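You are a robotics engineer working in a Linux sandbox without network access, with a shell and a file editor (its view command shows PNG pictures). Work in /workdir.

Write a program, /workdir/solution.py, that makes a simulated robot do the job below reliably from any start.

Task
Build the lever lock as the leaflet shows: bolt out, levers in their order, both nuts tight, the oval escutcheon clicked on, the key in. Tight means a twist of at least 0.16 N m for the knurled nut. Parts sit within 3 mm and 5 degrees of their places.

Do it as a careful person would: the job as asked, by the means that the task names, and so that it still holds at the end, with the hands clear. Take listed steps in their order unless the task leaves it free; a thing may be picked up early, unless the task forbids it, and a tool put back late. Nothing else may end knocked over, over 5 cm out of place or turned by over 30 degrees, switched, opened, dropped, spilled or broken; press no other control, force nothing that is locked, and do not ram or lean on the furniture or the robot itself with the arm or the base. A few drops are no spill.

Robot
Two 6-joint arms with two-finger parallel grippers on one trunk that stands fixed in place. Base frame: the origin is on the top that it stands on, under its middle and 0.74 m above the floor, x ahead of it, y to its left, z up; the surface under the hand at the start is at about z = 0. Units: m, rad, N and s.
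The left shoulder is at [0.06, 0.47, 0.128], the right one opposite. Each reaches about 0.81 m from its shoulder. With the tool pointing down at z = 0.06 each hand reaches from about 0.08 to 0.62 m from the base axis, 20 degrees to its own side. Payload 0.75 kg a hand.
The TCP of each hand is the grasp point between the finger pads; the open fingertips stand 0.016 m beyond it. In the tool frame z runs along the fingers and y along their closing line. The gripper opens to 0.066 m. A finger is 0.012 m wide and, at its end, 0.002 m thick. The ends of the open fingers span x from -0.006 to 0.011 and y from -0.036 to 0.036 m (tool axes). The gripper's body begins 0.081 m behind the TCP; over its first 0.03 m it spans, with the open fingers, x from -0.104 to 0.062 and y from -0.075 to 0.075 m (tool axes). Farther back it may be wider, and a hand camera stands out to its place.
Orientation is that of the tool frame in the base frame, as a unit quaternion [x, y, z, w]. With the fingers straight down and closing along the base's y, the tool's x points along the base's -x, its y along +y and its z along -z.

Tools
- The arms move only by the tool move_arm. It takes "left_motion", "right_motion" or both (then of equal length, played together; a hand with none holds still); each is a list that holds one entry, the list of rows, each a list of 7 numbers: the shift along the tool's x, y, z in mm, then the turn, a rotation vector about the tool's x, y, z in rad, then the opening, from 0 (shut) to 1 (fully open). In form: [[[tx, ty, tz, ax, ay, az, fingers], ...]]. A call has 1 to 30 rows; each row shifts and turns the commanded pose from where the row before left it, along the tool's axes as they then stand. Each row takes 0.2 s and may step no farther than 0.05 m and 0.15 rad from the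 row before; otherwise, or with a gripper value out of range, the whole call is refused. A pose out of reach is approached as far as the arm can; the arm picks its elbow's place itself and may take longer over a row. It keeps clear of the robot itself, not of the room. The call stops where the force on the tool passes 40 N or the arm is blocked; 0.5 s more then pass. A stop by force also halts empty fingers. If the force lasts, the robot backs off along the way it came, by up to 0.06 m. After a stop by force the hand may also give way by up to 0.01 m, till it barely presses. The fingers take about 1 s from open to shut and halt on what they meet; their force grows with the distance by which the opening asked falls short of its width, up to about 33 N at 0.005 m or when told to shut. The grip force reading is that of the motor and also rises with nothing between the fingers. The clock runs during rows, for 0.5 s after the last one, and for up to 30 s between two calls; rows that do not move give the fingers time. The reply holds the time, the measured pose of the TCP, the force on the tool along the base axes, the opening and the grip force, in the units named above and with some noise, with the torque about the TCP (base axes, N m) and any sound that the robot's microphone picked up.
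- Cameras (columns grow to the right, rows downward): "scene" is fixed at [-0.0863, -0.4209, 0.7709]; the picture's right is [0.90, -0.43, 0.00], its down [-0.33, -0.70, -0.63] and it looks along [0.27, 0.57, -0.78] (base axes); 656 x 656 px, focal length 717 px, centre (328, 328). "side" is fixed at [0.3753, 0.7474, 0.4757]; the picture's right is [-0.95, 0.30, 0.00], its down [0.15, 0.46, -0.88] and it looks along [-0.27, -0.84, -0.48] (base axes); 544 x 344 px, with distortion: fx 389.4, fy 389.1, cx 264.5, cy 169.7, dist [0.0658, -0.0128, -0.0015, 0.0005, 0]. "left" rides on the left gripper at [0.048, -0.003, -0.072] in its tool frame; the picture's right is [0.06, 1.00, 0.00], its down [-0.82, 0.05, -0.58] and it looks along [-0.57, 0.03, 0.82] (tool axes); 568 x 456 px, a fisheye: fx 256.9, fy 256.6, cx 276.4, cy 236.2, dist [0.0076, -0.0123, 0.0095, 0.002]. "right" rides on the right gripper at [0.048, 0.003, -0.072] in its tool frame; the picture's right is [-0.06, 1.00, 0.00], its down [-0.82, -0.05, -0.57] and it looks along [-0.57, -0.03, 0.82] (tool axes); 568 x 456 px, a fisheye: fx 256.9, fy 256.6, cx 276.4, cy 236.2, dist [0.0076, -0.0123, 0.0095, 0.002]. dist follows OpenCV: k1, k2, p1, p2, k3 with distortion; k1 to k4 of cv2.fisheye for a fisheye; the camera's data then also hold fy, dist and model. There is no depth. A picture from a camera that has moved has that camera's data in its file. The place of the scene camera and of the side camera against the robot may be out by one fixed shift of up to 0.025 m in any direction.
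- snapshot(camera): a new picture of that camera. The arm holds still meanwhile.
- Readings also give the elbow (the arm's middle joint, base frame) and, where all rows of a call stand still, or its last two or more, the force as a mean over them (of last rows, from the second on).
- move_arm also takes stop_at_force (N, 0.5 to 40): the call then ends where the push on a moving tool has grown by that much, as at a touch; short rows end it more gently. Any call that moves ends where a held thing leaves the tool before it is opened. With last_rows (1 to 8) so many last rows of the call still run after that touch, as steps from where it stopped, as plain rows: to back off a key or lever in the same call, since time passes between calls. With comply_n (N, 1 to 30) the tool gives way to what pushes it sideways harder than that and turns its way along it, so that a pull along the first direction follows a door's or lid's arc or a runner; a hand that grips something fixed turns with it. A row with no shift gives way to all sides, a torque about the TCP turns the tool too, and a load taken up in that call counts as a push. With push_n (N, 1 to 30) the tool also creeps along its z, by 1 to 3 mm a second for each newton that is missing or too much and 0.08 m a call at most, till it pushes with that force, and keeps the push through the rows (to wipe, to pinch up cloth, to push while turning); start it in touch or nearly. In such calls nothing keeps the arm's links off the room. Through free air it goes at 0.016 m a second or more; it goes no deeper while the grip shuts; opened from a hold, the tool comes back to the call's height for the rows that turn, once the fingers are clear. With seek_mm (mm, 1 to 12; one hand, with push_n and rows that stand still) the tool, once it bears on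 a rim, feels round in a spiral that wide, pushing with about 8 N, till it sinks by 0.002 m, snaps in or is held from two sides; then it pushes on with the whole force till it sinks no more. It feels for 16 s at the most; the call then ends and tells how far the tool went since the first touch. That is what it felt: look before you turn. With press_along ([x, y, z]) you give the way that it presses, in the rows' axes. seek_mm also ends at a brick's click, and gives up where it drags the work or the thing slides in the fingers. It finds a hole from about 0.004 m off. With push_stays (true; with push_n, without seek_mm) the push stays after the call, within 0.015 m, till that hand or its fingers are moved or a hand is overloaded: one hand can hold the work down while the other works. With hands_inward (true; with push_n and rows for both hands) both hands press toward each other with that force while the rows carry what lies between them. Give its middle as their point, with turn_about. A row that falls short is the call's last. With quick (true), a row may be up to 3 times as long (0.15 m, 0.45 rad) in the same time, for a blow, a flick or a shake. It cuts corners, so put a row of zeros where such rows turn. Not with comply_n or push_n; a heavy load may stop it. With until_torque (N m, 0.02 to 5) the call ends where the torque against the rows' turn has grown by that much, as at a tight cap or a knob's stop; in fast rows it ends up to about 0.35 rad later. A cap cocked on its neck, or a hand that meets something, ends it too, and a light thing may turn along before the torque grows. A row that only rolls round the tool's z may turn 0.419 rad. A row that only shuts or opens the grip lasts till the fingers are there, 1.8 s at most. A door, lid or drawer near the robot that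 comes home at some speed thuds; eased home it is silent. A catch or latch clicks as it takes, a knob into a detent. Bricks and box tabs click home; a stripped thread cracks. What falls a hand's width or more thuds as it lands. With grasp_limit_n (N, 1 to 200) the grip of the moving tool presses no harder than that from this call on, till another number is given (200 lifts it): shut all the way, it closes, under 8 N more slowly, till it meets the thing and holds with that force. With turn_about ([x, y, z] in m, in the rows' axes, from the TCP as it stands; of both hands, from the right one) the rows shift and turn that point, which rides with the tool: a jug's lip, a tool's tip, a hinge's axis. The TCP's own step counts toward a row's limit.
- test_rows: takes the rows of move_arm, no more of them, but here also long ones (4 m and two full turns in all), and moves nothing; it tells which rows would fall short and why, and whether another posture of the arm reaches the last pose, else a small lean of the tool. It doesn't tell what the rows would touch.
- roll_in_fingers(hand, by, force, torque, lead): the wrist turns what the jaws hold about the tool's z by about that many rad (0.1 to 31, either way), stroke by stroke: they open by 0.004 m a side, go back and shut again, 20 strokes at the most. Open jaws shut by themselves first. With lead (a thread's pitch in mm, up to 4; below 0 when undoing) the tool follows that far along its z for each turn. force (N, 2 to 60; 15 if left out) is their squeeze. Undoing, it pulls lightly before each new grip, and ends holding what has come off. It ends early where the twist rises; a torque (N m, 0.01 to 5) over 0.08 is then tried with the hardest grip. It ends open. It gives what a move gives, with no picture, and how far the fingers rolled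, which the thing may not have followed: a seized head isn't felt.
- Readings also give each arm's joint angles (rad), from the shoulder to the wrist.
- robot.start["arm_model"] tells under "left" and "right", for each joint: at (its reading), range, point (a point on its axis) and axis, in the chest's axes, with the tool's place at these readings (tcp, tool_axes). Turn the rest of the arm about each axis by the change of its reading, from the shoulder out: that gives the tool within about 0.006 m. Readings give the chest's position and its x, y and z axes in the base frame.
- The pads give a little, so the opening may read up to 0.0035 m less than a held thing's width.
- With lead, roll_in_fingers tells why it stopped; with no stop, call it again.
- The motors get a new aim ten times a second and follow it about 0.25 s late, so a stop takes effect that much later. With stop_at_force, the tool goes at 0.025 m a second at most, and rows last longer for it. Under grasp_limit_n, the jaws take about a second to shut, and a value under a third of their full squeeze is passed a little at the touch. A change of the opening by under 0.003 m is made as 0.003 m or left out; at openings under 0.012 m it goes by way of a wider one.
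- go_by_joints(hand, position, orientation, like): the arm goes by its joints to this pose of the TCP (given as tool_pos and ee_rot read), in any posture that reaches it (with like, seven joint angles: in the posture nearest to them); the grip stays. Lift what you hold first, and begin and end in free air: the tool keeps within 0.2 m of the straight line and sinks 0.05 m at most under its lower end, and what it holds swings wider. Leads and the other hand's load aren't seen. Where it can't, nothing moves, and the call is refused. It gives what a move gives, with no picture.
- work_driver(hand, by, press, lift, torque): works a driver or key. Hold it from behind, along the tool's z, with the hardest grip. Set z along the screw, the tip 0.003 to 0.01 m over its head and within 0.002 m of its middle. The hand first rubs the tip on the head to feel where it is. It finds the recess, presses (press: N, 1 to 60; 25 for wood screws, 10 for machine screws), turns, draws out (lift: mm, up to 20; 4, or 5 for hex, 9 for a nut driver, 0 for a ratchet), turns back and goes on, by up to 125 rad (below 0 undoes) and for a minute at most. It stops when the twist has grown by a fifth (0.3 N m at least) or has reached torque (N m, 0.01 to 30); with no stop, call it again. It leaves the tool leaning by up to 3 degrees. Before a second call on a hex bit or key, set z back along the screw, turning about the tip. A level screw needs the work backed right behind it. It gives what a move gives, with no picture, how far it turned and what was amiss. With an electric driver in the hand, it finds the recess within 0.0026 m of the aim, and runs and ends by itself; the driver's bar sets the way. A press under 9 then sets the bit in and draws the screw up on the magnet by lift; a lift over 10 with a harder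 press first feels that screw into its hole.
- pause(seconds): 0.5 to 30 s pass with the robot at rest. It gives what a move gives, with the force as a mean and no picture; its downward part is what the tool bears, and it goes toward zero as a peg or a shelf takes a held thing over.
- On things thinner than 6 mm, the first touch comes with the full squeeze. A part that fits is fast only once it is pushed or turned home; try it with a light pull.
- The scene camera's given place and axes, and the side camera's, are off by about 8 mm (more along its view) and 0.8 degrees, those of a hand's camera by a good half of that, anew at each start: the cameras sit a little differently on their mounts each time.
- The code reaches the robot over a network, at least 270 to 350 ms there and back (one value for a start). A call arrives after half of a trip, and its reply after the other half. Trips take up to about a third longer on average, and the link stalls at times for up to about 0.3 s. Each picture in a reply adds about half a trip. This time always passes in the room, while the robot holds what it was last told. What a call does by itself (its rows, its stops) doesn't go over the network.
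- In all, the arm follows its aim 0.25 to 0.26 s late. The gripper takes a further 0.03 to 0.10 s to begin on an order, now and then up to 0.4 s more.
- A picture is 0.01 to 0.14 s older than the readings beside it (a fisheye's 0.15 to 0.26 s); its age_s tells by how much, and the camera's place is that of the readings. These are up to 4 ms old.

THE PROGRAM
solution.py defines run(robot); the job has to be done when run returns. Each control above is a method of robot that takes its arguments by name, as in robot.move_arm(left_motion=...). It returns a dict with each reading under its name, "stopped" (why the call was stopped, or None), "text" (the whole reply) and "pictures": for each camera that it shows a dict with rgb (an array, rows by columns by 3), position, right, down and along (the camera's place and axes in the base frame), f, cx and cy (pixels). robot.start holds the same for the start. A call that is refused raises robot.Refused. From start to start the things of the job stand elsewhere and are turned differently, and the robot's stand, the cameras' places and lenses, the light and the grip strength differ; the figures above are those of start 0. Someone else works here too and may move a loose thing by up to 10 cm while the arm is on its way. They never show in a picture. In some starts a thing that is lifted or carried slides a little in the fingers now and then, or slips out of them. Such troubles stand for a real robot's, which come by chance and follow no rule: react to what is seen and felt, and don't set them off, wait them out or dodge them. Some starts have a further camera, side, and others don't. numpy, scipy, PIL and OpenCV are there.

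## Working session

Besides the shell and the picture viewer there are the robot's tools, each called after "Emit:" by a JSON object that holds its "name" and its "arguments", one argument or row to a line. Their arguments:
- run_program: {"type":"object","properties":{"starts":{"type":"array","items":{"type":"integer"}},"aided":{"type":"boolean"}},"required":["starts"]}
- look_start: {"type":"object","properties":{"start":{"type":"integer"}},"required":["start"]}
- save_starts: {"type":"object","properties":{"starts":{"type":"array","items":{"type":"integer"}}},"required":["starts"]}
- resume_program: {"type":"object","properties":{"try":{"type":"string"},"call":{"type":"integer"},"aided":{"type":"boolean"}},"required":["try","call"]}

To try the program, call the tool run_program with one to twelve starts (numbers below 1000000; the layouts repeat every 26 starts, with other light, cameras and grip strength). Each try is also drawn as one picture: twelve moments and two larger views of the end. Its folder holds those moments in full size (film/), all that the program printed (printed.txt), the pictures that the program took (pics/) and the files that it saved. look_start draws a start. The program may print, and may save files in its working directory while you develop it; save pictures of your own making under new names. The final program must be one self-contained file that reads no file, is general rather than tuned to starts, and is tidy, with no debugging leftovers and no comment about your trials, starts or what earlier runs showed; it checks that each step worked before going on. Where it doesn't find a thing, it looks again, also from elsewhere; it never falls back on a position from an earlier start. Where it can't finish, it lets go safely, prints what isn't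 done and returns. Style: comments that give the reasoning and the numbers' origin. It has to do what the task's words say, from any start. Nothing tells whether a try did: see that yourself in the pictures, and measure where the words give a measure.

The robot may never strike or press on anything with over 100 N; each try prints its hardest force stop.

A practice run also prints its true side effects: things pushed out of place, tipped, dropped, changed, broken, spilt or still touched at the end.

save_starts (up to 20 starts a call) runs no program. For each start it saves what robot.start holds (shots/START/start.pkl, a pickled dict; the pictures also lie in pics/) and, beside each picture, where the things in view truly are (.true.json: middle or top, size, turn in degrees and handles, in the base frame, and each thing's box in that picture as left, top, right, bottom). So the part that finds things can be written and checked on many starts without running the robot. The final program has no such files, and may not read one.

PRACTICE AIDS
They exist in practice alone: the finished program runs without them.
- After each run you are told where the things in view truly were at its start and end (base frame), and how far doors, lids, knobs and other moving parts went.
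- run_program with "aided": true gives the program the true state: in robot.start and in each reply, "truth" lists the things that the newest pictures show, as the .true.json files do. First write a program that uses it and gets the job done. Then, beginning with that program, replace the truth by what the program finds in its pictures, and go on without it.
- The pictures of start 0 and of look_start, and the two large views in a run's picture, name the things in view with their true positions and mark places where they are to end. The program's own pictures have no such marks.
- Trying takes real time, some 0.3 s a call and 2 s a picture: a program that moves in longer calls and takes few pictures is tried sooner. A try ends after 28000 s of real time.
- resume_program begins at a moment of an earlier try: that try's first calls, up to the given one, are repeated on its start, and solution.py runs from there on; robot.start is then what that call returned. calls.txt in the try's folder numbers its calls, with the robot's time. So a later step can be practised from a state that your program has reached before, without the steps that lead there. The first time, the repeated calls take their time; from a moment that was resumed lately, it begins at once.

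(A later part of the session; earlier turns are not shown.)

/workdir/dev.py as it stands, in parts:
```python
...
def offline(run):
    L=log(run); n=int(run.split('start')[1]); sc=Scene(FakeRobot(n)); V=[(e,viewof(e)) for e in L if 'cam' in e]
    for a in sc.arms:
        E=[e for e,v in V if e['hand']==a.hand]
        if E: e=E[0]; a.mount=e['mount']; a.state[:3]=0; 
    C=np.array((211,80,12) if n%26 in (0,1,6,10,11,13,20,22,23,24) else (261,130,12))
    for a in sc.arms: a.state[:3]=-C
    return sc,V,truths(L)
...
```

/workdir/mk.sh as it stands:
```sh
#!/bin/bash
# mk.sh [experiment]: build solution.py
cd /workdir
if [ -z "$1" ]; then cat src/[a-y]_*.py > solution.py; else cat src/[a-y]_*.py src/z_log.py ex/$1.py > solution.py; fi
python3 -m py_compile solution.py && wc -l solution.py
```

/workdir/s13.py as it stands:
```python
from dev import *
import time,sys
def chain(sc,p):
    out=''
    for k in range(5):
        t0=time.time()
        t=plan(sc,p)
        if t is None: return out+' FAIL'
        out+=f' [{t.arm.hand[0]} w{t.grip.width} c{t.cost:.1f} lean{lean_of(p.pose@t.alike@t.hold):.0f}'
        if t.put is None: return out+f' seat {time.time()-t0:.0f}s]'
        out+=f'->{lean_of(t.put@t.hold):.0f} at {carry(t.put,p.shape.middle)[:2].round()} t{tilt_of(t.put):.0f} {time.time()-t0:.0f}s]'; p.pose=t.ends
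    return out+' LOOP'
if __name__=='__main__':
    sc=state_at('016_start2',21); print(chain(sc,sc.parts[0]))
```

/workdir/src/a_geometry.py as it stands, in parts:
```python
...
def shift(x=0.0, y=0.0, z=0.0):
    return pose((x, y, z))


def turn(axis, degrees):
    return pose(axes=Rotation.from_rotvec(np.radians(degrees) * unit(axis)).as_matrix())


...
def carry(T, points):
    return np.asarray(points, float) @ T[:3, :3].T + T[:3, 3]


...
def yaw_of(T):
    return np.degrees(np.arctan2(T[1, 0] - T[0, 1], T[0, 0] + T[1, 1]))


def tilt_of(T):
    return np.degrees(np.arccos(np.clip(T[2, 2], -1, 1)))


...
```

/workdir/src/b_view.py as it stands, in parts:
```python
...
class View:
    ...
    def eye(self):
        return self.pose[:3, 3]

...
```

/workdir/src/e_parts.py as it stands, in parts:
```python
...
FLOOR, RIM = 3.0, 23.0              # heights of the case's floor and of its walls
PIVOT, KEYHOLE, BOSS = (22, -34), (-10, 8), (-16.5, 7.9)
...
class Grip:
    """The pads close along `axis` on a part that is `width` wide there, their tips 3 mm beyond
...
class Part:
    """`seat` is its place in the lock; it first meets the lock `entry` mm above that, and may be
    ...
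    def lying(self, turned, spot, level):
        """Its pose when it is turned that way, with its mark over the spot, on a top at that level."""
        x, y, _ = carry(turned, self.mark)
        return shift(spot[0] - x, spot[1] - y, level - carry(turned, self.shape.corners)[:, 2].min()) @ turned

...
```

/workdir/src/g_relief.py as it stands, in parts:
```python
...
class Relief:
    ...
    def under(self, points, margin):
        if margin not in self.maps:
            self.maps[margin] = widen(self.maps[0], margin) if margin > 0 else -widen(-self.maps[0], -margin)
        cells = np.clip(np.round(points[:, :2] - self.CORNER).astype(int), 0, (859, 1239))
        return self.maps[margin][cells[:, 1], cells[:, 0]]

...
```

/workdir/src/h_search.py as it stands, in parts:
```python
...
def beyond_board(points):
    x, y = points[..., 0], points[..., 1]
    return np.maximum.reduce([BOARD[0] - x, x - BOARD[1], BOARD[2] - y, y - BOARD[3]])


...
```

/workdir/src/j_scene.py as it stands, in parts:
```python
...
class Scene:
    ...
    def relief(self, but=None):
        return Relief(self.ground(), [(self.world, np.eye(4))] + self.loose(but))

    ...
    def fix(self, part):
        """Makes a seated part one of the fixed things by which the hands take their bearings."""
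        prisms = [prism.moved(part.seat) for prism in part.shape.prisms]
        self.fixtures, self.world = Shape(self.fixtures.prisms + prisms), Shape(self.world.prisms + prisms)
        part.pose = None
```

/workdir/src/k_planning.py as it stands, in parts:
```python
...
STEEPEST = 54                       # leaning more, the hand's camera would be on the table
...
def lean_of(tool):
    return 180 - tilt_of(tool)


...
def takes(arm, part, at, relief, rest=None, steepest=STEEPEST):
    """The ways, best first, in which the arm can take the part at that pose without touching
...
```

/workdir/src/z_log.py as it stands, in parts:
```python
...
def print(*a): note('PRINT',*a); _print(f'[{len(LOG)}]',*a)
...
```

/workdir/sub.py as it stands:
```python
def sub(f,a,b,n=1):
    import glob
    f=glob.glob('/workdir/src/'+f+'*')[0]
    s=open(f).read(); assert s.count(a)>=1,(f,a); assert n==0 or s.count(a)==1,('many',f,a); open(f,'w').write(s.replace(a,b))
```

```bash
cd /workdir && cat > s26.py <<'E'
from s13 import *
rng=np.random.default_rng(int(sys.argv[2]))
run=sys.argv[1]
for name,rest in [('green lever',0),('green lever',180),('red lever',180),('escutcheon',0),('escutcheon',180),('key',90),('bolt',172),('nut',39),('cap',0)]:
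  for rep in range(2):
    sc,V,TR=offline(run); sc.leaflet,P=pickle.load(open('v/%s.pkl'%run,'rb'))
    for p,T in zip(sc.parts,P): p.pose=T
    for p in sc.parts:
        if p.name==name: break
        p.pose=p.seat
        if p.name=='cap': sc.fix(p)
    p.upset=True; p.pose=None; r=sc.relief(p)
    while True:
        spot=rng.uniform((-130,-290),(120,290)); R=turn(Z,rng.uniform(0,360))@(turn(Y,39) if name=='nut' else turn(X,rest))
        T=p.lying(R,spot,0)
        if r.under(carry(T,p.shape.skin),3).max()<=0 and beyond_board(carry(T,p.shape.middle))<-10: break
    p.pose=T
    print(name,rest,spot.round(),'y%.0f'%yaw_of(R),chain(sc,p),flush=True)
E
(timeout 570 python3 s26.py 014_start13 1 > o1 2>&1 & timeout 570 python3 s26.py 014_start19 2 > o2 2>&1; wait; cat o1 o2)
```

```text
green lever 0 [ 107. -109.] y152  [l w28.6 c9.5 lean10 seat 0s]
green lever 0 [ 77. -53.] y-162  [l w28.6 c9.2 lean0 seat 0s]
green lever 180 [-123.  147.] y0  [r w22 c4.2 lean37->70 at [-114.   33.] t72 3s] [l w28.6 c9.2 lean0 seat 0s]
green lever 180 [110. 130.] y0  [l w28.6 c6.7 lean38->70 at [ 31. 178.] t72 0s] [l w28.6 c9.2 lean0 seat 0s]
red lever 180 [-120.   17.] y0  [l w33.0 c4.8 lean45->63 at [  88. -162.] t72 1s] [l w33.0 c9.5 lean0 seat 0s]
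red lever 180 [-114.   82.] y0  [l w22 c4.2 lean38->70 at [-112.  -34.] t72 1s] [l w33.0 c9.5 lean0 seat 0s]
escutcheon 0 [  18. -139.] y-58  [l w33 c10.2 lean0 seat 0s]
escutcheon 0 [  67. -179.] y-71  [r w33 c2.1 lean0->0 at [ -10. -150.] t0 9s] [l w33 c10.2 lean0 seat 0s]
escutcheon 180 [ 111. -203.] y0  [r w33 c4.3 lean45->63 at [ 13. -94.] t72 4s] [l w33 c10.2 lean0 seat 0s]
escutcheon 180 [ 94. -45.] y0  FAIL
key 90 [-124.  101.] y-29  [l w28 c0.8 lean0->0 at [ -26. -159.] t90 3s] [l w28 c13.9 lean37 seat 0s]
key 90 [-89. -72.] y114  [l w28 c15.4 lean37 seat 0s]
bolt 172 [-104.   77.] y137  [l w40 c2.3 lean53->38 at [-90.  21.] t90 1s] [l w40 c2.0 lean45->45 at [  90. -189.] t0 0s] [l w26 c9.2 lean0 seat 0s]
bolt 172 [ 80. -64.] y-9  [l w40 c2.0 lean46->45 at [-90.  21.] t90 1s] [l w40 c2.0 lean45->45 at [  90. -189.] t0 0s] [l w26 c9.2 lean0 seat 0s]
nut 39 [ 26. 112.] y-172  [l w23.4 c10.7 lean39 seat 0s]
nut 39 [  96. -280.] y109  [l w23.4 c9.4 lean39 seat 0s]
cap 0 [  20. -139.] y95  [l w40 c8.1 lean0 seat 0s]
cap 0 [  25. -145.] y144  [l w40 c10.0 lean0 seat 0s]
green lever 0 [-50. 246.] y170  [l w28.6 c9.5 lean0 seat 0s]
green lever 0 [77. -1.] y-111  [l w28.6 c8.7 lean0 seat 0s]
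green lever 180 [-34. 275.] y0  FAIL
green lever 180 [-105.  -29.] y0  [l w28.6 c5.0 lean45->63 at [ 54. 329.] t72 3s] [l w28.6 c8.7 lean0 seat 0s]
red lever 180 [-118.  -64.] y0  FAIL
red lever 180 [-84. -25.] y0  [l w33.0 c4.2 lean38->70 at [ 88. -32.] t72 2s] [l w33.0 c9.1 lean0 seat 0s]
escutcheon 0 [-117.  276.] y-139  FAIL
escutcheon 0 [ 112. -264.] y-42  [r w33 c2.1 lean0->0 at [  -5. -105.] t0 11s] [l w33 c9.5 lean0 seat 0s]
escutcheon 180 [   7. -122.] y0  [l w33 c4.0 lean38->70 at [-77. -11.] t72 2s] [l w33 c9.5 lean0 seat 0s]
escutcheon 180 [-129.  236.] y0  FAIL
key 90 [ -79. -140.] y168  FAIL
key 90 [  75. -222.] y-12  [r w28 c0.8 lean0->0 at [ -20. -363.] t90 5s] [l w28 c13.0 lean37 seat 0s]
bolt 172 [ 108. -201.] y-174  [r w40 c3.7 lean38->53 at [  99. -340.] t90 1s] [r w40 c2.0 lean45->45 at [  90. -189.] t0 1s] [l w26 c7.9 lean0 seat 0s]
bolt 172 [-82. -15.] y65  [l w40 c2.3 lean53->38 at [-100.   39.] t90 2s] [l w40 c2.0 lean45->45 at [  90. -189.] t0 1s] [l w26 c7.9 lean0 seat 0s]
nut 39 [113. -90.] y-118  [r w23.4 c1.1 lean17->23 at [  -5. -105.] t0 7s] [l w23.4 c7.1 lean0 seat 1s]
nut 39 [  53. -136.] y4  [l w23.4 c0.6 lean2->38 at [  -5. -105.] t0 8s] [l w23.4 c7.1 lean0 seat 0s]
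cap 0 [  31. -163.] y-22  [l w40 c6.6 lean0 seat 0s]
cap 0 [  24. -198.] y93  [r w40 c0.5 lean0->0 at [ -10. -150.] t0 0s] [l w40 c6.6 lean0 seat 0s]
```

```bash
cd /workdir && python3 - <<'E'
from sub import sub
sub('k_', '''def takes(arm, part, at, relief, rest=None, steepest=STEEPEST):
    """The ways, best first, in which the arm can take the part at that pose without touching
    anything else, so that it can then be seated or, with `rest`, be set down that way."""
    found = []
''','''def takes(arm, part, at, relief, rest=None, brink=np.eye(4)):
    """The ways, best first, in which the arm can take the part at that pose without touching
    anything else, so that it can then be seated or, with `rest`, be set down that way or on a
    brink of it."""
    found = []
    steepest = STEEPEST + tilt_of(brink) / 3                # on end, it keeps the hand farther from the table
''')
sub('k_','lean_of(hold if rest is None else rest @ hold) < steepest','lean_of(hold if rest is None else rest @ brink @ hold) < steepest')
sub('k_','''    steepest = STEEPEST + tilt_of(brink) / 3                # on end, it keeps the hand farther from the table
    firsts = [take for arm in scene.arms for take in takes(arm, part, part.pose, relief, rest @ brink, steepest)[:5]]''',
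'''    firsts = [take for arm in scene.arms for take in takes(arm, part, part.pose, relief, rest, brink)[:5]]''')
sub('k_','''                    [take for arm in scene.arms for take in takes(arm, part, put, relief, np.eye(4))]''',
'''                    [take for arm in scene.arms for way in part.brinks or [np.eye(4)]
                     for take in takes(arm, part, put, relief, np.eye(4), way)]''')
sub('e_','''    return Part("key", shape, "steel", shift(*KEYHOLE, FLOOR), [grip], RIM + 17.5 - FLOOR, 3, (0, 0, 60),
                rests=[turn(X, 90), turn(X, -90)])''','''    grips = [grip, Grip((0, 0, 45), X, 5.3, 2, (90, -90), False, cost=3, clear=-1.2)]
    return Part("key", shape, "steel", shift(*KEYHOLE, FLOOR), grips, RIM + 17.5 - FLOOR, 3, (0, 0, 60),
                rests=[turn(X, 90), turn(X, -90)])''')
sub('f_','return self.held is not None and abs(self.opening + 1 - self.width) < 5','return self.held is not None and self.opening > 1 and abs(self.opening + 1 - self.width) < 5')
E
(timeout 570 python3 s26.py 014_start13 1 > o1 2>&1 & timeout 570 python3 s26.py 014_start19 2 > o2 2>&1; wait; cat o1 o2 | grep -E "180|key")
```

```text
green lever 180 [-123.  147.] y0  [r w22 c4.2 lean37->70 at [-114.   33.] t72 2s] [l w28.6 c9.2 lean0 seat 0s]
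green lever 180 [110. 130.] y0  [l w28.6 c6.7 lean38->70 at [ 31. 178.] t72 0s] [l w28.6 c9.2 lean0 seat 0s]
red lever 180 [-120.   17.] y0  [l w33.0 c4.8 lean45->63 at [  88. -162.] t72 2s] [l w33.0 c9.5 lean0 seat 0s]
red lever 180 [-114.   82.] y0  [l w22 c4.2 lean38->70 at [-112.  -34.] t72 1s] [l w33.0 c9.5 lean0 seat 0s]
escutcheon 180 [ 111. -203.] y0  [r w33 c4.3 lean45->63 at [ 13. -94.] t72 3s] [l w33 c10.2 lean0 seat 0s]
escutcheon 180 [ 94. -45.] y0  [l w33 c2.0 lean0->0 at [ -10. -150.] t180 9s] [r w33 c4.0 lean38->70 at [-16. -87.] t72 1s] [l w33 c10.2 lean0 seat 0s]
key 90 [-124.  101.] y-29  [l w28 c0.8 lean0->0 at [ -26. -159.] t90 2s] [l w28 c13.9 lean37 seat 0s]
key 90 [-89. -72.] y114  [l w28 c15.4 lean37 seat 0s]
green lever 180 [-34. 275.] y0  [l w28.6 c7.0 lean30->30 at [-101.  -49.] t180 4s] [l w28.6 c6.5 lean37->70 at [ 54. 329.] t72 2s] [l w28.6 c8.7 lean0 seat 0s]
green lever 180 [-105.  -29.] y0  [l w28.6 c5.0 lean45->63 at [ 54. 329.] t72 2s] [l w28.6 c8.7 lean0 seat 0s]
red lever 180 [-118.  -64.] y0  [r w22 c2.2 lean0->0 at [-99. -47.] t180 7s] [l w33.0 c6.6 lean37->70 at [ 88. -32.] t72 1s] [l w33.0 c9.1 lean0 seat 0s]
red lever 180 [-84. -25.] y0  [l w33.0 c4.2 lean38->70 at [ 88. -32.] t72 1s] [l w33.0 c9.1 lean0 seat 0s]
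escutcheon 180 [   7. -122.] y0  [l w33 c4.0 lean38->70 at [-77. -11.] t72 2s] [l w33 c9.5 lean0 seat 0s]
escutcheon 180 [-129.  236.] y0  FAIL
key 90 [ -79. -140.] y168  [r w5.3 c5.0 lean0->0 at [ -20. -363.] t90 2s] [l w28 c13.0 lean37 seat 0s]
key 90 [  75. -222.] y-12  [r w28 c0.8 lean0->0 at [ -20. -363.] t90 4s] [l w28 c13.0 lean37 seat 0s]
```

```bash
cd /workdir && ./mk.sh full
```

```text
2252 solution.py
```

Emit:
{"name": "run_program", "arguments": {
  "starts": [54,81,82,57,59,62,72,73],
  "aided": true
}}

```text
start 54: the program ran to its end; ended at 1844 s after 579 calls; force stops 0; side effects: none; picture: runs/022_start54/film.png
truly, at the start (base frame, m): lock bolt middle [0.355, -0.002, 0.025], turned -90.0 degrees; red-tipped lever middle [0.328, 0.276, 0.023], turned -90.0 degrees; white-tipped lever middle [0.181, 0.276, 0.023], turned -90.0 degrees; blue-tipped lever middle [0.254, 0.381, 0.023], turned -90.0 degrees; black-tipped lever middle [0.327, 0.381, 0.023], turned -90.0 degrees; green-tipped lever middle [0.18, 0.381, 0.023], turned -90.0 degrees; purple-tipped lever middle [0.253, 0.276, 0.023], turned -90.0 degrees; spring comb middle [0.414, -0.036, 0.004], turned 25.0 degrees; ward block middle [0.17, 0.071, 0.02], turned 102.0 degrees; lock cap middle [0.256, -0.02, 0.019], turned -90.0 degrees; six-lever key middle [0.183, -0.12, 0.054], turned -90.0 degrees; knurled nut middle [0.363, -0.134, 0.019], turned -123.0 degrees; knurled nut middle [0.283, -0.178, 0.012], turned 159.0 degrees; oval escutcheon middle [0.155, -0.005, 0.024], turned 0.0 degrees; lock leaflet middle [0.573, 0.134, 0.133], turned -87.0 degrees; lever lock case middle [0.261, 0.13, 0.03], turned -90.0 degrees
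truly, at the end (base frame, m): lock bolt middle [0.283, 0.148, 0.028], turned -90.0 degrees; red-tipped lever middle [0.28, 0.123, 0.019], turned -89.0 degrees; white-tipped lever middle [0.283, 0.122, 0.021], turned -89.0 degrees; blue-tipped lever middle [0.282, 0.122, 0.024], turned -90.0 degrees; black-tipped lever middle [0.279, 0.122, 0.026], turned -89.0 degrees; green-tipped lever middle [0.283, 0.123, 0.029], turned -90.0 degrees; purple-tipped lever middle [0.281, 0.122, 0.031], turned -90.0 degrees; spring comb middle [0.304, 0.121, 0.025], turned 90.0 degrees; ward block middle [0.232, 0.138, 0.023], turned -89.0 degrees; lock cap middle [0.26, 0.13, 0.042], turned -89.0 degrees; six-lever key middle [0.249, 0.137, 0.057], turned -89.0 degrees; knurled nut middle [0.302, 0.18, 0.044], turned -19.0 degrees; knurled nut middle [0.227, 0.082, 0.044], turned 126.0 degrees; oval escutcheon middle [0.244, 0.138, 0.05], turned 91.0 degrees; lever lock case middle [0.261, 0.13, 0.03], turned -90.0 degrees; lock kit board middle [0.255, 0.13, 0.019], turned -90.0 degrees
[579] BAD []
calls 579 secs 2939 MB 330

start 81: the program ran to its end; ended at 3492 s after 1077 calls; force stops 2, the hardest at 50 N; side effects: none; picture: runs/022_start81/film.png
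truly, at the start (base frame, m): lock bolt middle [0.382, 0.005, 0.025], turned 104.0 degrees; red-tipped lever middle [0.328, 0.276, 0.023], turned -90.0 degrees; white-tipped lever middle [0.181, 0.276, 0.023], turned -90.0 degrees; blue-tipped lever middle [0.254, 0.381, 0.023], turned -90.0 degrees; black-tipped lever middle [0.327, 0.381, 0.023], turned -90.0 degrees; green-tipped lever middle [0.18, 0.381, 0.023], turned -90.0 degrees; purple-tipped lever middle [0.253, 0.276, 0.023], turned -90.0 degrees; spring comb middle [0.402, 0.095, 0.017], turned 173.0 degrees; ward block middle [0.148, 0.157, 0.02], turned 153.0 degrees; lock cap middle [0.256, -0.02, 0.019], turned -90.0 degrees; six-lever key middle [0.183, -0.12, 0.054], turned -90.0 degrees; knurled nut middle [0.342, -0.157, 0.019], turned 50.0 degrees; knurled nut middle [0.249, -0.213, 0.007], turned 103.0 degrees; oval escutcheon middle [0.155, -0.005, 0.024], turned 0.0 degrees; lever lock case middle [0.261, 0.13, 0.03], turned -90.0 degrees; lock kit board middle [0.255, 0.13, 0.019], turned -90.0 degrees
truly, at the end (base frame, m): lock bolt middle [0.289, 0.118, 0.028], turned -89.0 degrees; red-tipped lever middle [0.286, 0.092, 0.019], turned -88.0 degrees; white-tipped lever middle [0.29, 0.092, 0.021], turned -89.0 degrees; blue-tipped lever middle [0.288, 0.093, 0.024], turned -88.0 degrees; black-tipped lever middle [0.286, 0.093, 0.026], turned -90.0 degrees; green-tipped lever middle [0.289, 0.093, 0.029], turned -89.0 degrees; purple-tipped lever middle [0.287, 0.093, 0.031], turned -88.0 degrees; spring comb middle [0.31, 0.091, 0.025], turned 91.0 degrees; ward block middle [0.238, 0.108, 0.023], turned -89.0 degrees; lock cap middle [0.267, 0.1, 0.042], turned -90.0 degrees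; six-lever key middle [0.256, 0.108, 0.057], turned -89.0 degrees; knurled nut middle [0.307, 0.15, 0.044], turned -97.0 degrees; knurled nut middle [0.234, 0.052, 0.044], turned -41.0 degrees; oval escutcheon middle [0.25, 0.108, 0.05], turned 90.0 degrees; lever lock case middle [0.267, 0.1, 0.03], turned -89.0 degrees; lock kit board middle [0.261, 0.1, 0.019], turned -89.0 degrees
[332] Trouble: the cap is not down in its place
[346] Trouble: the cap is not where it was
[386] Trouble: the cap is not where it was
[458] Trouble: the left hand was stopped
[604] Trouble: the cap is not down in its place
[702] Trouble: the left hand was stopped
[710] Trouble: the left hand was stopped
[1077] BAD []
calls 1077 secs 5944 MB 423

start 82: the program ran to its end; ended at 1341 s after 450 calls; force stops 0; side effects: none; picture: runs/022_start82/film.png
truly, at the start (base frame, m): lock bolt middle [0.406, -0.014, 0.018], turned -89.0 degrees; red-tipped lever middle [0.328, 0.276, 0.023], turned -90.0 degrees; white-tipped lever middle [0.181, 0.276, 0.023], turned -90.0 degrees; blue-tipped lever middle [0.254, 0.381, 0.023], turned -90.0 degrees; black-tipped lever middle [0.327, 0.381, 0.023], turned -90.0 degrees; green-tipped lever middle [0.18, 0.381, 0.023], turned -90.0 degrees; purple-tipped lever middle [0.253, 0.276, 0.023], turned -90.0 degrees; spring comb middle [0.403, 0.345, 0.01], turned -94.0 degrees; ward block middle [0.106, 0.325, 0.015], turned -144.0 degrees; lock cap middle [0.258, -0.013, 0.019], turned 88.0 degrees; six-lever key middle [0.183, -0.12, 0.054], turned -90.0 degrees; knurled nut middle [0.274, -0.203, 0.007], turned 25.0 degrees; knurled nut middle [0.421, -0.136, 0.007], turned -28.0 degrees; oval escutcheon middle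 [0.155, -0.005, 0.024], turned 0.0 degrees; lever lock case middle [0.261, 0.13, 0.03], turned -90.0 degrees; lock kit board middle [0.255, 0.13, 0.019], turned -90.0 degrees
truly, at the end (base frame, m): lock bolt middle [0.284, 0.147, 0.028], turned -90.0 degrees; red-tipped lever middle [0.281, 0.122, 0.019], turned -90.0 degrees; white-tipped lever middle [0.284, 0.122, 0.021], turned -90.0 degrees; blue-tipped lever middle [0.282, 0.122, 0.024], turned -89.0 degrees; black-tipped lever middle [0.28, 0.122, 0.026], turned -92.0 degrees; green-tipped lever middle [0.283, 0.122, 0.029], turned -90.0 degrees; purple-tipped lever middle [0.282, 0.123, 0.031], turned -90.0 degrees; spring comb middle [0.305, 0.12, 0.025], turned 91.0 degrees; ward block middle [0.233, 0.138, 0.023], turned -90.0 degrees; lock cap middle [0.262, 0.13, 0.042], turned -90.0 degrees; six-lever key middle [0.183, -0.12, 0.054], turned -90.0 degrees; knurled nut middle [0.274, -0.203, 0.007], turned 25.0 degrees; knurled nut middle [0.421, -0.136, 0.007], turned -28.0 degrees; oval escutcheon middle [0.155, -0.005, 0.024], turned 0.0 degrees; lever lock case middle [0.262, 0.13, 0.03], turned -90.0 degrees; lock kit board middle [0.255, 0.13, 0.019], turned -90.0 degrees
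[397] Trouble: the cap is not down in its place
[442] Trouble: no clear way for the left hand
[443] Trouble: out of the left arm's reach
[444] Trouble: out of the left arm's reach
[445] Trouble: out of the left arm's reach
[446] Trouble: out of the left arm's reach
[447] Trouble: out of the left arm's reach
[448] Trouble: out of the left arm's reach
[449] Trouble: out of the left arm's reach

  File "solution.py", line 2246, in work
    for arm in scene.arms: put_away(scene, arm)
                           ~~~~~~~~^^^^^^^^^^^^
  File "solution.py", line 2180, in g
    r=f(*a,**k)
  File "solution.py", line 1998, in put_away
    withdraw(scene, arm, 70 - arm.tool[2, 3])
    ~~~~~~~~^^^^^^^^^^^^^^^^^^^^^^^^^^^^^^^^^
  File "solution.py", line 1853, in withdraw
    arm.reach(target if arm.line(target) else above(arm.tool, height / 2), 5, stride=10)
    ~~~~~~~~~^^^^^^^^^^^^^^^^^^^^^^^^^^^^^^^^^^^^^^^^^^^^^^^^^^^^^^^^^^^^^^^^^^^^^^^^^^^
  File "solution.py", line 980, in reach
    raise Trouble("out of the %s arm's reach" % self.hand)
<run_path>.Trouble: out of the left arm's reach

calls 450 secs 1902 MB 401

start 57: the program ran to its end; ended at 1972 s after 607 calls; force stops 0; side effects: none; picture: runs/022_start57/film.png
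truly, at the start (base frame, m): lock bolt middle [0.395, 0.037, 0.024], turned 131.0 degrees; red-tipped lever middle [0.328, 0.276, 0.023], turned -90.0 degrees; white-tipped lever middle [0.181, 0.276, 0.023], turned -90.0 degrees; blue-tipped lever middle [0.254, 0.381, 0.023], turned -90.0 degrees; black-tipped lever middle [0.327, 0.381, 0.023], turned -90.0 degrees; green-tipped lever middle [0.18, 0.381, 0.023], turned -90.0 degrees; purple-tipped lever middle [0.253, 0.276, 0.023], turned -90.0 degrees; spring comb middle [0.412, 0.299, 0.004], turned 45.0 degrees; ward block middle [0.17, -0.078, 0.02], turned -85.0 degrees; lock cap middle [0.256, -0.02, 0.019], turned -90.0 degrees; six-lever key middle [0.183, -0.12, 0.054], turned -90.0 degrees; knurled nut middle [0.304, -0.19, 0.011], turned 180.0 degrees; knurled nut middle [0.416, -0.128, 0.007], turned 162.0 degrees; oval escutcheon middle [0.155, -0.005, 0.024], turned 0.0 degrees; lever lock case middle [0.261, 0.13, 0.03], turned -90.0 degrees; lock kit board middle [0.255, 0.13, 0.019], turned -90.0 degrees
truly, at the end (base frame, m): lock bolt middle [0.283, 0.147, 0.028], turned -90.0 degrees; red-tipped lever middle [0.281, 0.121, 0.019], turned -89.0 degrees; blue-tipped lever middle [0.283, 0.121, 0.024], turned -91.0 degrees; black-tipped lever middle [0.28, 0.121, 0.026], turned -90.0 degrees; green-tipped lever middle [0.283, 0.122, 0.029], turned -90.0 degrees; purple-tipped lever middle [0.281, 0.121, 0.031], turned -90.0 degrees; spring comb middle [0.305, 0.12, 0.025], turned 90.0 degrees; ward block middle [0.232, 0.138, 0.023], turned -90.0 degrees; lock cap middle [0.261, 0.129, 0.042], turned -90.0 degrees; six-lever key middle [0.25, 0.137, 0.057], turned -90.0 degrees;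 knurled nut middle [0.227, 0.081, 0.044], turned 3.0 degrees; knurled nut middle [0.302, 0.178, 0.044], turned 109.0 degrees; oval escutcheon middle [0.245, 0.137, 0.05], turned 89.0 degrees; lever lock case middle [0.261, 0.129, 0.03], turned -90.0 degrees; lock kit board middle [0.255, 0.13, 0.019], turned -90.0 degrees; lock leaflet middle [0.566, 0.167, 0.133], turned -88.0 degrees
[607] BAD []
calls 607 secs 3260 MB 320

start 59: the program ran to its end; ended at 2054 s after 611 calls; force stops 0; side effects: none; picture: runs/022_start59/film.png
truly, at the start (base frame, m): lock bolt middle [0.363, -0.059, 0.025], turned 76.0 degrees; red-tipped lever middle [0.328, 0.276, 0.023], turned -90.0 degrees; white-tipped lever middle [0.181, 0.276, 0.023], turned -90.0 degrees; blue-tipped lever middle [0.254, 0.381, 0.023], turned -90.0 degrees; black-tipped lever middle [0.327, 0.381, 0.023], turned -90.0 degrees; green-tipped lever middle [0.18, 0.381, 0.023], turned -90.0 degrees; purple-tipped lever middle [0.253, 0.276, 0.023], turned -90.0 degrees; spring comb middle [0.431, 0.079, 0.01], turned 34.0 degrees; ward block middle [0.105, 0.196, 0.015], turned 41.0 degrees; lock cap middle [0.256, -0.02, 0.019], turned -90.0 degrees; six-lever key middle [0.183, -0.12, 0.054], turned -90.0 degrees; knurled nut middle [0.241, -0.15, 0.019], turned 75.0 degrees; knurled nut middle [0.309, -0.183, 0.007], turned -149.0 degrees; oval escutcheon middle [0.155, -0.005, 0.024], turned 0.0 degrees; lever lock case middle [0.261, 0.13, 0.03], turned -90.0 degrees; lock kit board middle [0.255, 0.13, 0.019], turned -90.0 degrees
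truly, at the end (base frame, m): lock bolt middle [0.283, 0.148, 0.028], turned -90.0 degrees; red-tipped lever middle [0.28, 0.122, 0.019], turned -90.0 degrees; white-tipped lever middle [0.283, 0.122, 0.021], turned -90.0 degrees; blue-tipped lever middle [0.282, 0.122, 0.024], turned -90.0 degrees; black-tipped lever middle [0.279, 0.122, 0.026], turned -91.0 degrees; green-tipped lever middle [0.282, 0.122, 0.029], turned -90.0 degrees; purple-tipped lever middle [0.281, 0.123, 0.031], turned -91.0 degrees; spring comb middle [0.304, 0.121, 0.025], turned -90.0 degrees; ward block middle [0.232, 0.139, 0.023], turned -90.0 degrees; lock cap middle [0.261, 0.13, 0.042], turned -90.0 degrees; six-lever key middle [0.25, 0.138, 0.057], turned -88.0 degrees; knurled nut middle [0.302, 0.179, 0.044], turned 152.0 degrees; knurled nut middle [0.226, 0.083, 0.044], turned -150.0 degrees; oval escutcheon middle [0.244, 0.138, 0.05], turned 90.0 degrees; lever lock case middle [0.261, 0.13, 0.03], turned -90.0 degrees; lock kit board middle [0.255, 0.13, 0.019], turned -90.0 degrees
[353] Trouble: the left hand was stopped on its way
[413] Trouble: the right hand was stopped on its way
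[476] Trouble: the right hand was stopped on its way
[611] BAD []
calls 611 secs 3331 MB 330

start 62: the program ran to its end; ended at 2309 s after 747 calls; force stops 0; side effects: none; picture: runs/022_start62/film.png
truly, at the start (base frame, m): lock bolt middle [0.365, 0.014, 0.02], turned -110.0 degrees; red-tipped lever middle [0.278, 0.226, 0.023], turned -90.0 degrees; white-tipped lever middle [0.131, 0.226, 0.023], turned -90.0 degrees; blue-tipped lever middle [0.204, 0.331, 0.023], turned -90.0 degrees; black-tipped lever middle [0.277, 0.331, 0.023], turned -90.0 degrees; green-tipped lever middle [0.13, 0.331, 0.023], turned -90.0 degrees; purple-tipped lever middle [0.203, 0.226, 0.023], turned -90.0 degrees; spring comb middle [0.356, -0.09, 0.011], turned 45.0 degrees; ward block middle [0.086, -0.172, 0.02], turned 91.0 degrees; lock cap middle [0.206, -0.07, 0.019], turned -90.0 degrees; six-lever key middle [0.133, -0.17, 0.054], turned -90.0 degrees; knurled nut middle [0.228, -0.245, 0.007], turned 41.0 degrees; knurled nut middle [0.24, -0.272, 0.007], turned 118.0 degrees; oval escutcheon middle [0.105, -0.055, 0.024], turned 0.0 degrees; lock leaflet middle [0.53, 0.065, 0.133], turned -89.0 degrees; lever lock case middle [0.211, 0.08, 0.03], turned -90.0 degrees
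truly, at the end (base frame, m): lock bolt middle [0.233, 0.097, 0.028], turned -90.0 degrees; red-tipped lever middle [0.231, 0.072, 0.019], turned -91.0 degrees; white-tipped lever middle [0.233, 0.072, 0.021], turned -90.0 degrees; blue-tipped lever middle [0.232, 0.072, 0.024], turned -91.0 degrees; black-tipped lever middle [0.229, 0.072, 0.026], turned -90.0 degrees; green-tipped lever middle [0.231, 0.072, 0.029], turned -89.0 degrees; purple-tipped lever middle [0.231, 0.072, 0.031], turned -91.0 degrees; spring comb middle [0.253, 0.07, 0.025], turned -90.0 degrees; ward block middle [0.182, 0.088, 0.023], turned -90.0 degrees; lock cap middle [0.211, 0.08, 0.042], turned -91.0 degrees; six-lever key middle [0.2, 0.088, 0.057], turned -92.0 degrees; knurled nut middle [0.176, 0.033, 0.044], turned 65.0 degrees; knurled nut middle [0.252, 0.129, 0.044], turned -166.0 degrees; oval escutcheon middle [0.194, 0.088, 0.05], turned 89.0 degrees; lever lock case middle [0.211, 0.08, 0.03], turned -90.0 degrees; lock kit board middle [0.205, 0.08, 0.019], turned -90.0 degrees
[312] Trouble: the green lever cannot be seated as it is held
[315] Trouble: the left hand was stopped on its way
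[747] BAD []
calls 747 secs 3697 MB 317

start 72: the program ran to its end; ended at 2643 s after 944 calls; force stops 0; side effects: none; picture: runs/022_start72/film.png
truly, at the start (base frame, m): lock bolt middle [0.305, -0.053, 0.025], turned -90.0 degrees; red-tipped lever middle [0.278, 0.226, 0.023], turned -90.0 degrees; white-tipped lever middle [0.131, 0.226, 0.023], turned -90.0 degrees; blue-tipped lever middle [0.204, 0.331, 0.023], turned -90.0 degrees; black-tipped lever middle [0.277, 0.331, 0.023], turned -90.0 degrees; green-tipped lever middle [0.13, 0.331, 0.023], turned -90.0 degrees; purple-tipped lever middle [0.203, 0.226, 0.023], turned -90.0 degrees; spring comb middle [0.362, 0.003, 0.004], turned -69.0 degrees; ward block middle [0.061, 0.144, 0.017], turned -172.0 degrees; lock cap middle [0.206, -0.07, 0.019], turned -90.0 degrees; six-lever key middle [0.133, -0.17, 0.054], turned -90.0 degrees; knurled nut middle [0.193, -0.198, 0.019], turned 35.0 degrees; knurled nut middle [0.201, -0.268, 0.007], turned 121.0 degrees; oval escutcheon middle [0.105, -0.055, 0.024], turned 0.0 degrees; lock leaflet middle [0.496, 0.042, 0.133], turned -89.0 degrees; lever lock case middle [0.211, 0.08, 0.03], turned -90.0 degrees
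truly, at the end (base frame, m): lock bolt middle [0.233, 0.098, 0.028], turned -90.0 degrees; red-tipped lever middle [0.231, 0.072, 0.019], turned -91.0 degrees; white-tipped lever middle [0.233, 0.072, 0.021], turned -90.0 degrees; blue-tipped lever middle [0.232, 0.072, 0.024], turned -90.0 degrees; black-tipped lever middle [0.23, 0.072, 0.026], turned -91.0 degrees; green-tipped lever middle [0.232, 0.072, 0.029], turned -90.0 degrees; purple-tipped lever middle [0.231, 0.072, 0.031], turned -90.0 degrees; spring comb middle [0.254, 0.07, 0.025], turned -90.0 degrees; ward block middle [0.182, 0.088, 0.023], turned -90.0 degrees; lock cap middle [0.21, 0.079, 0.042], turned -90.0 degrees; six-lever key middle [0.199, 0.087, 0.057], turned -90.0 degrees; knurled nut middle [0.252, 0.129, 0.044], turned -6.0 degrees; knurled nut middle [0.177, 0.032, 0.044], turned -31.0 degrees; oval escutcheon middle [0.194, 0.087, 0.05], turned 90.0 degrees; lever lock case middle [0.211, 0.08, 0.03], turned -90.0 degrees; lock kit board middle [0.205, 0.08, 0.019], turned -90.0 degrees
[113] Trouble: the left hand was stopped
[306] Trouble: the left hand was stopped on its way
[332] Trouble: the grip missed the green lever
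[609] Trouble: the escutcheon cannot be seated as it is held
[781] Trouble: the key does not go in
[944] BAD []
calls 944 secs 4189 MB 344

start 73: the program ran to its end; ended at 2212 s after 705 calls; force stops 0; side effects: none; picture: runs/022_start73/film.png
truly, at the start (base frame, m): lock bolt middle [0.43, 0.083, 0.013], turned 85.0 degrees; red-tipped lever middle [0.328, 0.276, 0.023], turned -90.0 degrees; white-tipped lever middle [0.181, 0.276, 0.023], turned -90.0 degrees; blue-tipped lever middle [0.254, 0.381, 0.023], turned -90.0 degrees; black-tipped lever middle [0.327, 0.381, 0.023], turned -90.0 degrees; green-tipped lever middle [0.18, 0.381, 0.023], turned -90.0 degrees; purple-tipped lever middle [0.253, 0.276, 0.023], turned -90.0 degrees; spring comb middle [0.427, 0.336, 0.01], turned 44.0 degrees; ward block middle [0.112, -0.066, 0.017], turned -175.0 degrees; lock cap middle [0.256, -0.02, 0.019], turned -90.0 degrees; six-lever key middle [0.183, -0.12, 0.054], turned -90.0 degrees; knurled nut middle [0.412, -0.148, 0.011], turned -98.0 degrees; knurled nut middle [0.328, -0.217, 0.007], turned -106.0 degrees; oval escutcheon middle [0.155, -0.005, 0.024], turned 0.0 degrees; lever lock case middle [0.261, 0.13, 0.03], turned -90.0 degrees; lock kit board middle [0.255, 0.13, 0.019], turned -90.0 degrees
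truly, at the end (base frame, m): lock bolt middle [0.283, 0.147, 0.028], turned -90.0 degrees; red-tipped lever middle [0.28, 0.122, 0.019], turned -90.0 degrees; white-tipped lever middle [0.283, 0.121, 0.021], turned -90.0 degrees; blue-tipped lever middle [0.282, 0.121, 0.024], turned -91.0 degrees; black-tipped lever middle [0.279, 0.121, 0.026], turned -91.0 degrees; green-tipped lever middle [0.282, 0.121, 0.029], turned -90.0 degrees; purple-tipped lever middle [0.28, 0.121, 0.031], turned -89.0 degrees; spring comb middle [0.303, 0.12, 0.025], turned -90.0 degrees; ward block middle [0.232, 0.138, 0.023], turned -90.0 degrees; lock cap middle [0.261, 0.129, 0.042], turned -91.0 degrees; six-lever key middle [0.25, 0.137, 0.057], turned -93.0 degrees; knurled nut middle [0.227, 0.081, 0.044], turned 170.0 degrees; knurled nut middle [0.302, 0.178, 0.044], turned 22.0 degrees; oval escutcheon middle [0.244, 0.137, 0.05], turned 90.0 degrees; lever lock case middle [0.261, 0.129, 0.03], turned -90.0 degrees; lock kit board middle [0.255, 0.13, 0.019], turned -90.0 degrees
[471] Trouble: out of the right arm's reach
[477] Trouble: the nut was not found
[705] BAD []
calls 705 secs 3504 MB 346
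```

```bash
cd /workdir; cat sec.sh; ./sec.sh 022_start82 345 445 'world|move' 170 | head -70
```

```text
#!/bin/bash
# sec.sh run from to [grep -v pattern]
awk -v a=$2 -v b=$3 '{n=substr($1,2,length($1)-2)+0; if (n>=a && n<=b) print}' runs/$1/notes.txt | grep -v "${4:-world}" | sed 's/  */ /g' | cut -c1-${5:-170}
[345] move 34.2 miss [0.33 0.82 0.14] 0.23deg F [1.2, -1.0, -0.7] open 47.5
[346] world 0.59 n56 jump [ 0.16 0.11 0.26 -0.04 0.01 -0.01]
[346] track purple lever 0.93 n193 d [-0.07 -0.11 -0.24 -0.03 -0.03 -0. ] | err [ 1.1 -0.3 0.8] yaw -0.0 tilt 0.0/0
[347] move 12.2 miss [-0.24 0.66 -0.84] 0.19deg F [-0.6, 0.9, -0.4] open 47.5
[348] grip 0 -> 30.5 24.9
[349] move 20.0 miss [-0.76 0.72 0.05] 0.13deg F [-0.2, 0.1, 0.3] open 30.5
[350] world 0.60 n58 jump [ 0.02 -0.14 -0.05 0.03 0.01 -0.01]
[350] hand purple lever 0.87 n171 d [ 0.15 -0.09 0.03 -0.09 0.12 0.02] seat [-28.44 154.02 12.36 -0.03 -0.03 0.14] | err [0.7 0. 1.1] yaw 0.1 tilt 0.0/0
[350] -- lead_in
[351] move 157.0 miss [ 1.31 2.86 -1.85] 0.79deg F [0.3, 1.1, -0.1] open 30.5
[352] world 0.72 n384 jump [0.86 0.02 0.38 0.04 0.1 0.11]
[352] hand purple lever 0.83 n170 d [ 0.11 0.01 -0.31 0. -0.31 0.01] seat [ 1.24 2.18 19.58 0.33 0.21 -0.01] | err [ 0.4 -0.8 0.5] yaw -0.0 tilt 0.4/1
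[353] move 3.5 miss [-0.06 -2.01 -0.56] 0.14deg F [1.3, -0.8, -0.4] open 30.5
[354] move 2.1 miss [-1.84 0.7 -2.07] 0.30deg F [-0.4, -0.7, -1.1] open 30.5
[355] move 2.9 miss [-1.04 0.29 -1.06] 0.22deg F [0.1, -1.5, -0.3] open 30.5
[356] move 1.5 miss [-0.36 -1.21 0.05] 0.24deg F [0.6, -0.4, -0.5] open 30.5
[357] world 0.72 n413 jump [-0.46 0.22 0.13 -0.07 -0.04 -0.05]
[357] hand purple lever 0.81 n171 d [ 0. 0.01 0.03 -0.01 0.06 -0. ] seat [-0.7 -0.75 17.47 -0.02 -0.03 -0.13] | err [ 0.6 -0.7 0.2] yaw -0.1 tilt 0.0/0
[358] move 0.9 miss [-0.17 -1.15 -0.05] 0.17deg F [0.8, 0.8, -0.8] open 30.5
[359] move 1.2 miss [-0.55 0.26 0.06] 0.21deg F [-0.3, 1.9, -0.4] open 30.5
[360] world 0.73 n406 jump [ 0.07 -0.02 -0.05 0. 0.03 -0.01]
[360] hand purple lever 0.83 n171 d [-0.01 0.04 0.01 0.09 0.08 -0.02] seat [-0.58 0.24 17.35 0.25 0.08 -0.06] | err [ 0.7 -0.8 0.2] yaw -0.1 tilt 0.3/1
[361] move 12.9 miss [-0.35 0.38 0.3 ] 0.39deg F [0.1, 0.2, -1.2] open 30.5
[362] world 0.69 n360 jump [-0.09 0.07 0.12 -0. -0.04 0.04]
[362] hand purple lever 0.83 n165 d [-0.04 -0.07 0.25 -0.15 0.16 0.04] seat [-0.17 0.45 5.05 0.06 0.03 0.31] | err [-0.1 -0.6 -0.2] yaw 0.3 tilt 0.1/0
[363] grip 34.6 -> 34.3 0.0
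[364] move 35.0 miss [-0.31 0.31 -1.58] 0.30deg F [0.1, 0.0, -1.5] open 34.3
[365] grip 66.0 -> 66.0 0.1
[365] -- check_seat
[366] world 0.74 n667 jump [ 0.17 -0.14 0.05 0.04 0.03 -0. ]
[366] track purple lever 0.72 n186 d [-0.03 0.22 -0.46 -0.2 -0.15 0.08] | err [ 0.1 -0.8 0.2] yaw 0.1 tilt 0.2/0
[366] ===== cap 1555 s
[366] take left 6.7 lean 0 [-19.65 7.9 21. 180. -0. -0. ] 56 None 0.0s
[366] -- pick
[368] move 178.6 miss [ 3.29 0.07 -0.87] 0.48deg F [1.6, -3.7, 0.4] open 55.9
[369] world 0.67 n393 jump [ 0.81 0.07 0.31 -0.05 0.15 0.03]
[369] track cap 0.74 n442 d [ 0.79 0.72 0.74 -0.01 0.27 -0.09] | err [ 0.4 -0.6 1.2] yaw 0.4 tilt 0.3/0
[369] rating 0.68
[370] move 31.3 miss [-1.47 -0.84 1.3 ] 0.21deg F [0.3, -1.6, 0.6] open 55.9
[371] world 0.63 n151 jump [-0.04 -0.05 0.25 -0. 0.02 0.03]
[371] track cap 0.73 n417 d [ 0.05 0.05 -0.11 -0.07 0.31 -0.03] | err [ 0.3 -0.7 1.1] yaw 0.3 tilt 0.3/0
[372] move 13.3 miss [-0.12 0.55 -0.93] 0.30deg F [0.0, -0.6, -0.5] open 55.9
[373] grip 0 -> 39.1 24.8
[374] move 20.0 miss [ -1.47 2.51 -10.01] 1.38deg F [0.6, -0.8, -4.4] open 39.1
[375] world 0.60 n165 jump [-0.08 -0.02 -0.31 0.03 0.01 0.04]
[375] hand cap 0.71 n372 d [ 0.09 -0.01 -0.07 0.02 0.35 0.05] seat [ -5.2 -140.17 -11.83 0.56 -2. 178.35] | err [-0.2 -0.3 0.7] yaw 0.4 tilt 1.3/1
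[375] -- lead_in
[377] move 116.9 miss [1.62 1.01 2.88] 0.36deg F [0.8, -0.4, -1.7] open 39.1
[378] world 0.73 n223 jump [ 0.78 -0.61 0.42 0.14 0.08 -0.02]
[379] move 48.5 miss [ 0.25 -1.86 -0.32] 0.43deg F [1.7, -2.8, -2.7] open 39.1
[380] hand cap 0.68 n378 d [-0.07 -0.05 0. -0.11 0.07 0. ] seat [ 0.29 -2.07 20.72 -0.22 -0.01 -0.25] | err [ 0.3 -0. 1.2] yaw -0.3 tilt 0.2/0
[381] move 5.1 miss [0.72 1.77 0.58] 0.06deg F [0.5, 0.0, -2.3] open 39.1
[382] move 2.0 miss [-1.09 -0.05 1.09] 0.21deg F [-0.2, -0.3, -1.9] open 39.1
[383] move 1.5 miss [-0.09 0.05 0.08] 0.09deg F [0.1, -0.1, -2.1] open 39.1
[384] world 0.61 n31 jump [ 0.23 0.12 -0.2 -0.02 0.05 0.01]
[384] hand cap 0.67 n378 d [-0.02 0. 0.06 0. 0.04 0. ] seat [ 0.18 -0.05 16.36 0. -0.05 0.06] | err [ 0.2 -0. 0.9] yaw 0.1 tilt 0.1/0
[385] move 10.3 miss [-0.31 -0.74 1.09] 0.17deg F [-0.6, 0.3, -1.8] open 39.1
[386] world 0.64 n36 jump [-0.05 -0.13 0. 0.02 0.02 0. ]
[386] hand cap 0.68 n374 d [-0.01 0.03 -0.02 0.03 0.02 -0. ] seat [-0.36 -0.58 7.06 -0.1 0.08 0.11] | err [ 0.7 -0.6 1.6] yaw 0.1 tilt 0.1/0
[387] move 7.1 miss [0.41 0.47 1.25] 0.39deg F [0.2, -1.2, -1.5] open 39.1
[388] world 0.56 n36 jump [-0. 0.18 -0.01 -0.02 0. 0.01]
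[388] hand cap 0.67 n369 d [-0.01 0.01 0.01 0.01 0.01 -0. ] seat [ 0.45 0.29 1.3 -0.28 0.03 0.28] | err [0.5 0.3 0.8] yaw 0.3 tilt 0.3/0
[389] grip 52 -> 52.3 0.0
[390] move 35.0 miss [-1.32 -0.53 1.76] 0.44deg F [-1.3, 2.0, -0.6] open 52.3
[391] grip 66.0 -> 66.0 0.0
[391] -- check_seat
[392] world 0.72 n94 jump [ 1.04 -2.42 -0.69 0.25 0.11 0.15]
[392] track cap 0.67 n433 d [ 1.25 2.53 1.91 0.11 -0.1 0.08] | err [1.2 2.5 2.4] yaw 0.1 tilt 0.1/0
[393] move 18.2 miss [-1.55 0.54 1.07] 0.17deg F [-0.8, 0.9, -0.2] open 66.0
[394] world 0.58 n116 jump [-0.09 0.52 -0.59 -0.01 0.11 0.02]
```

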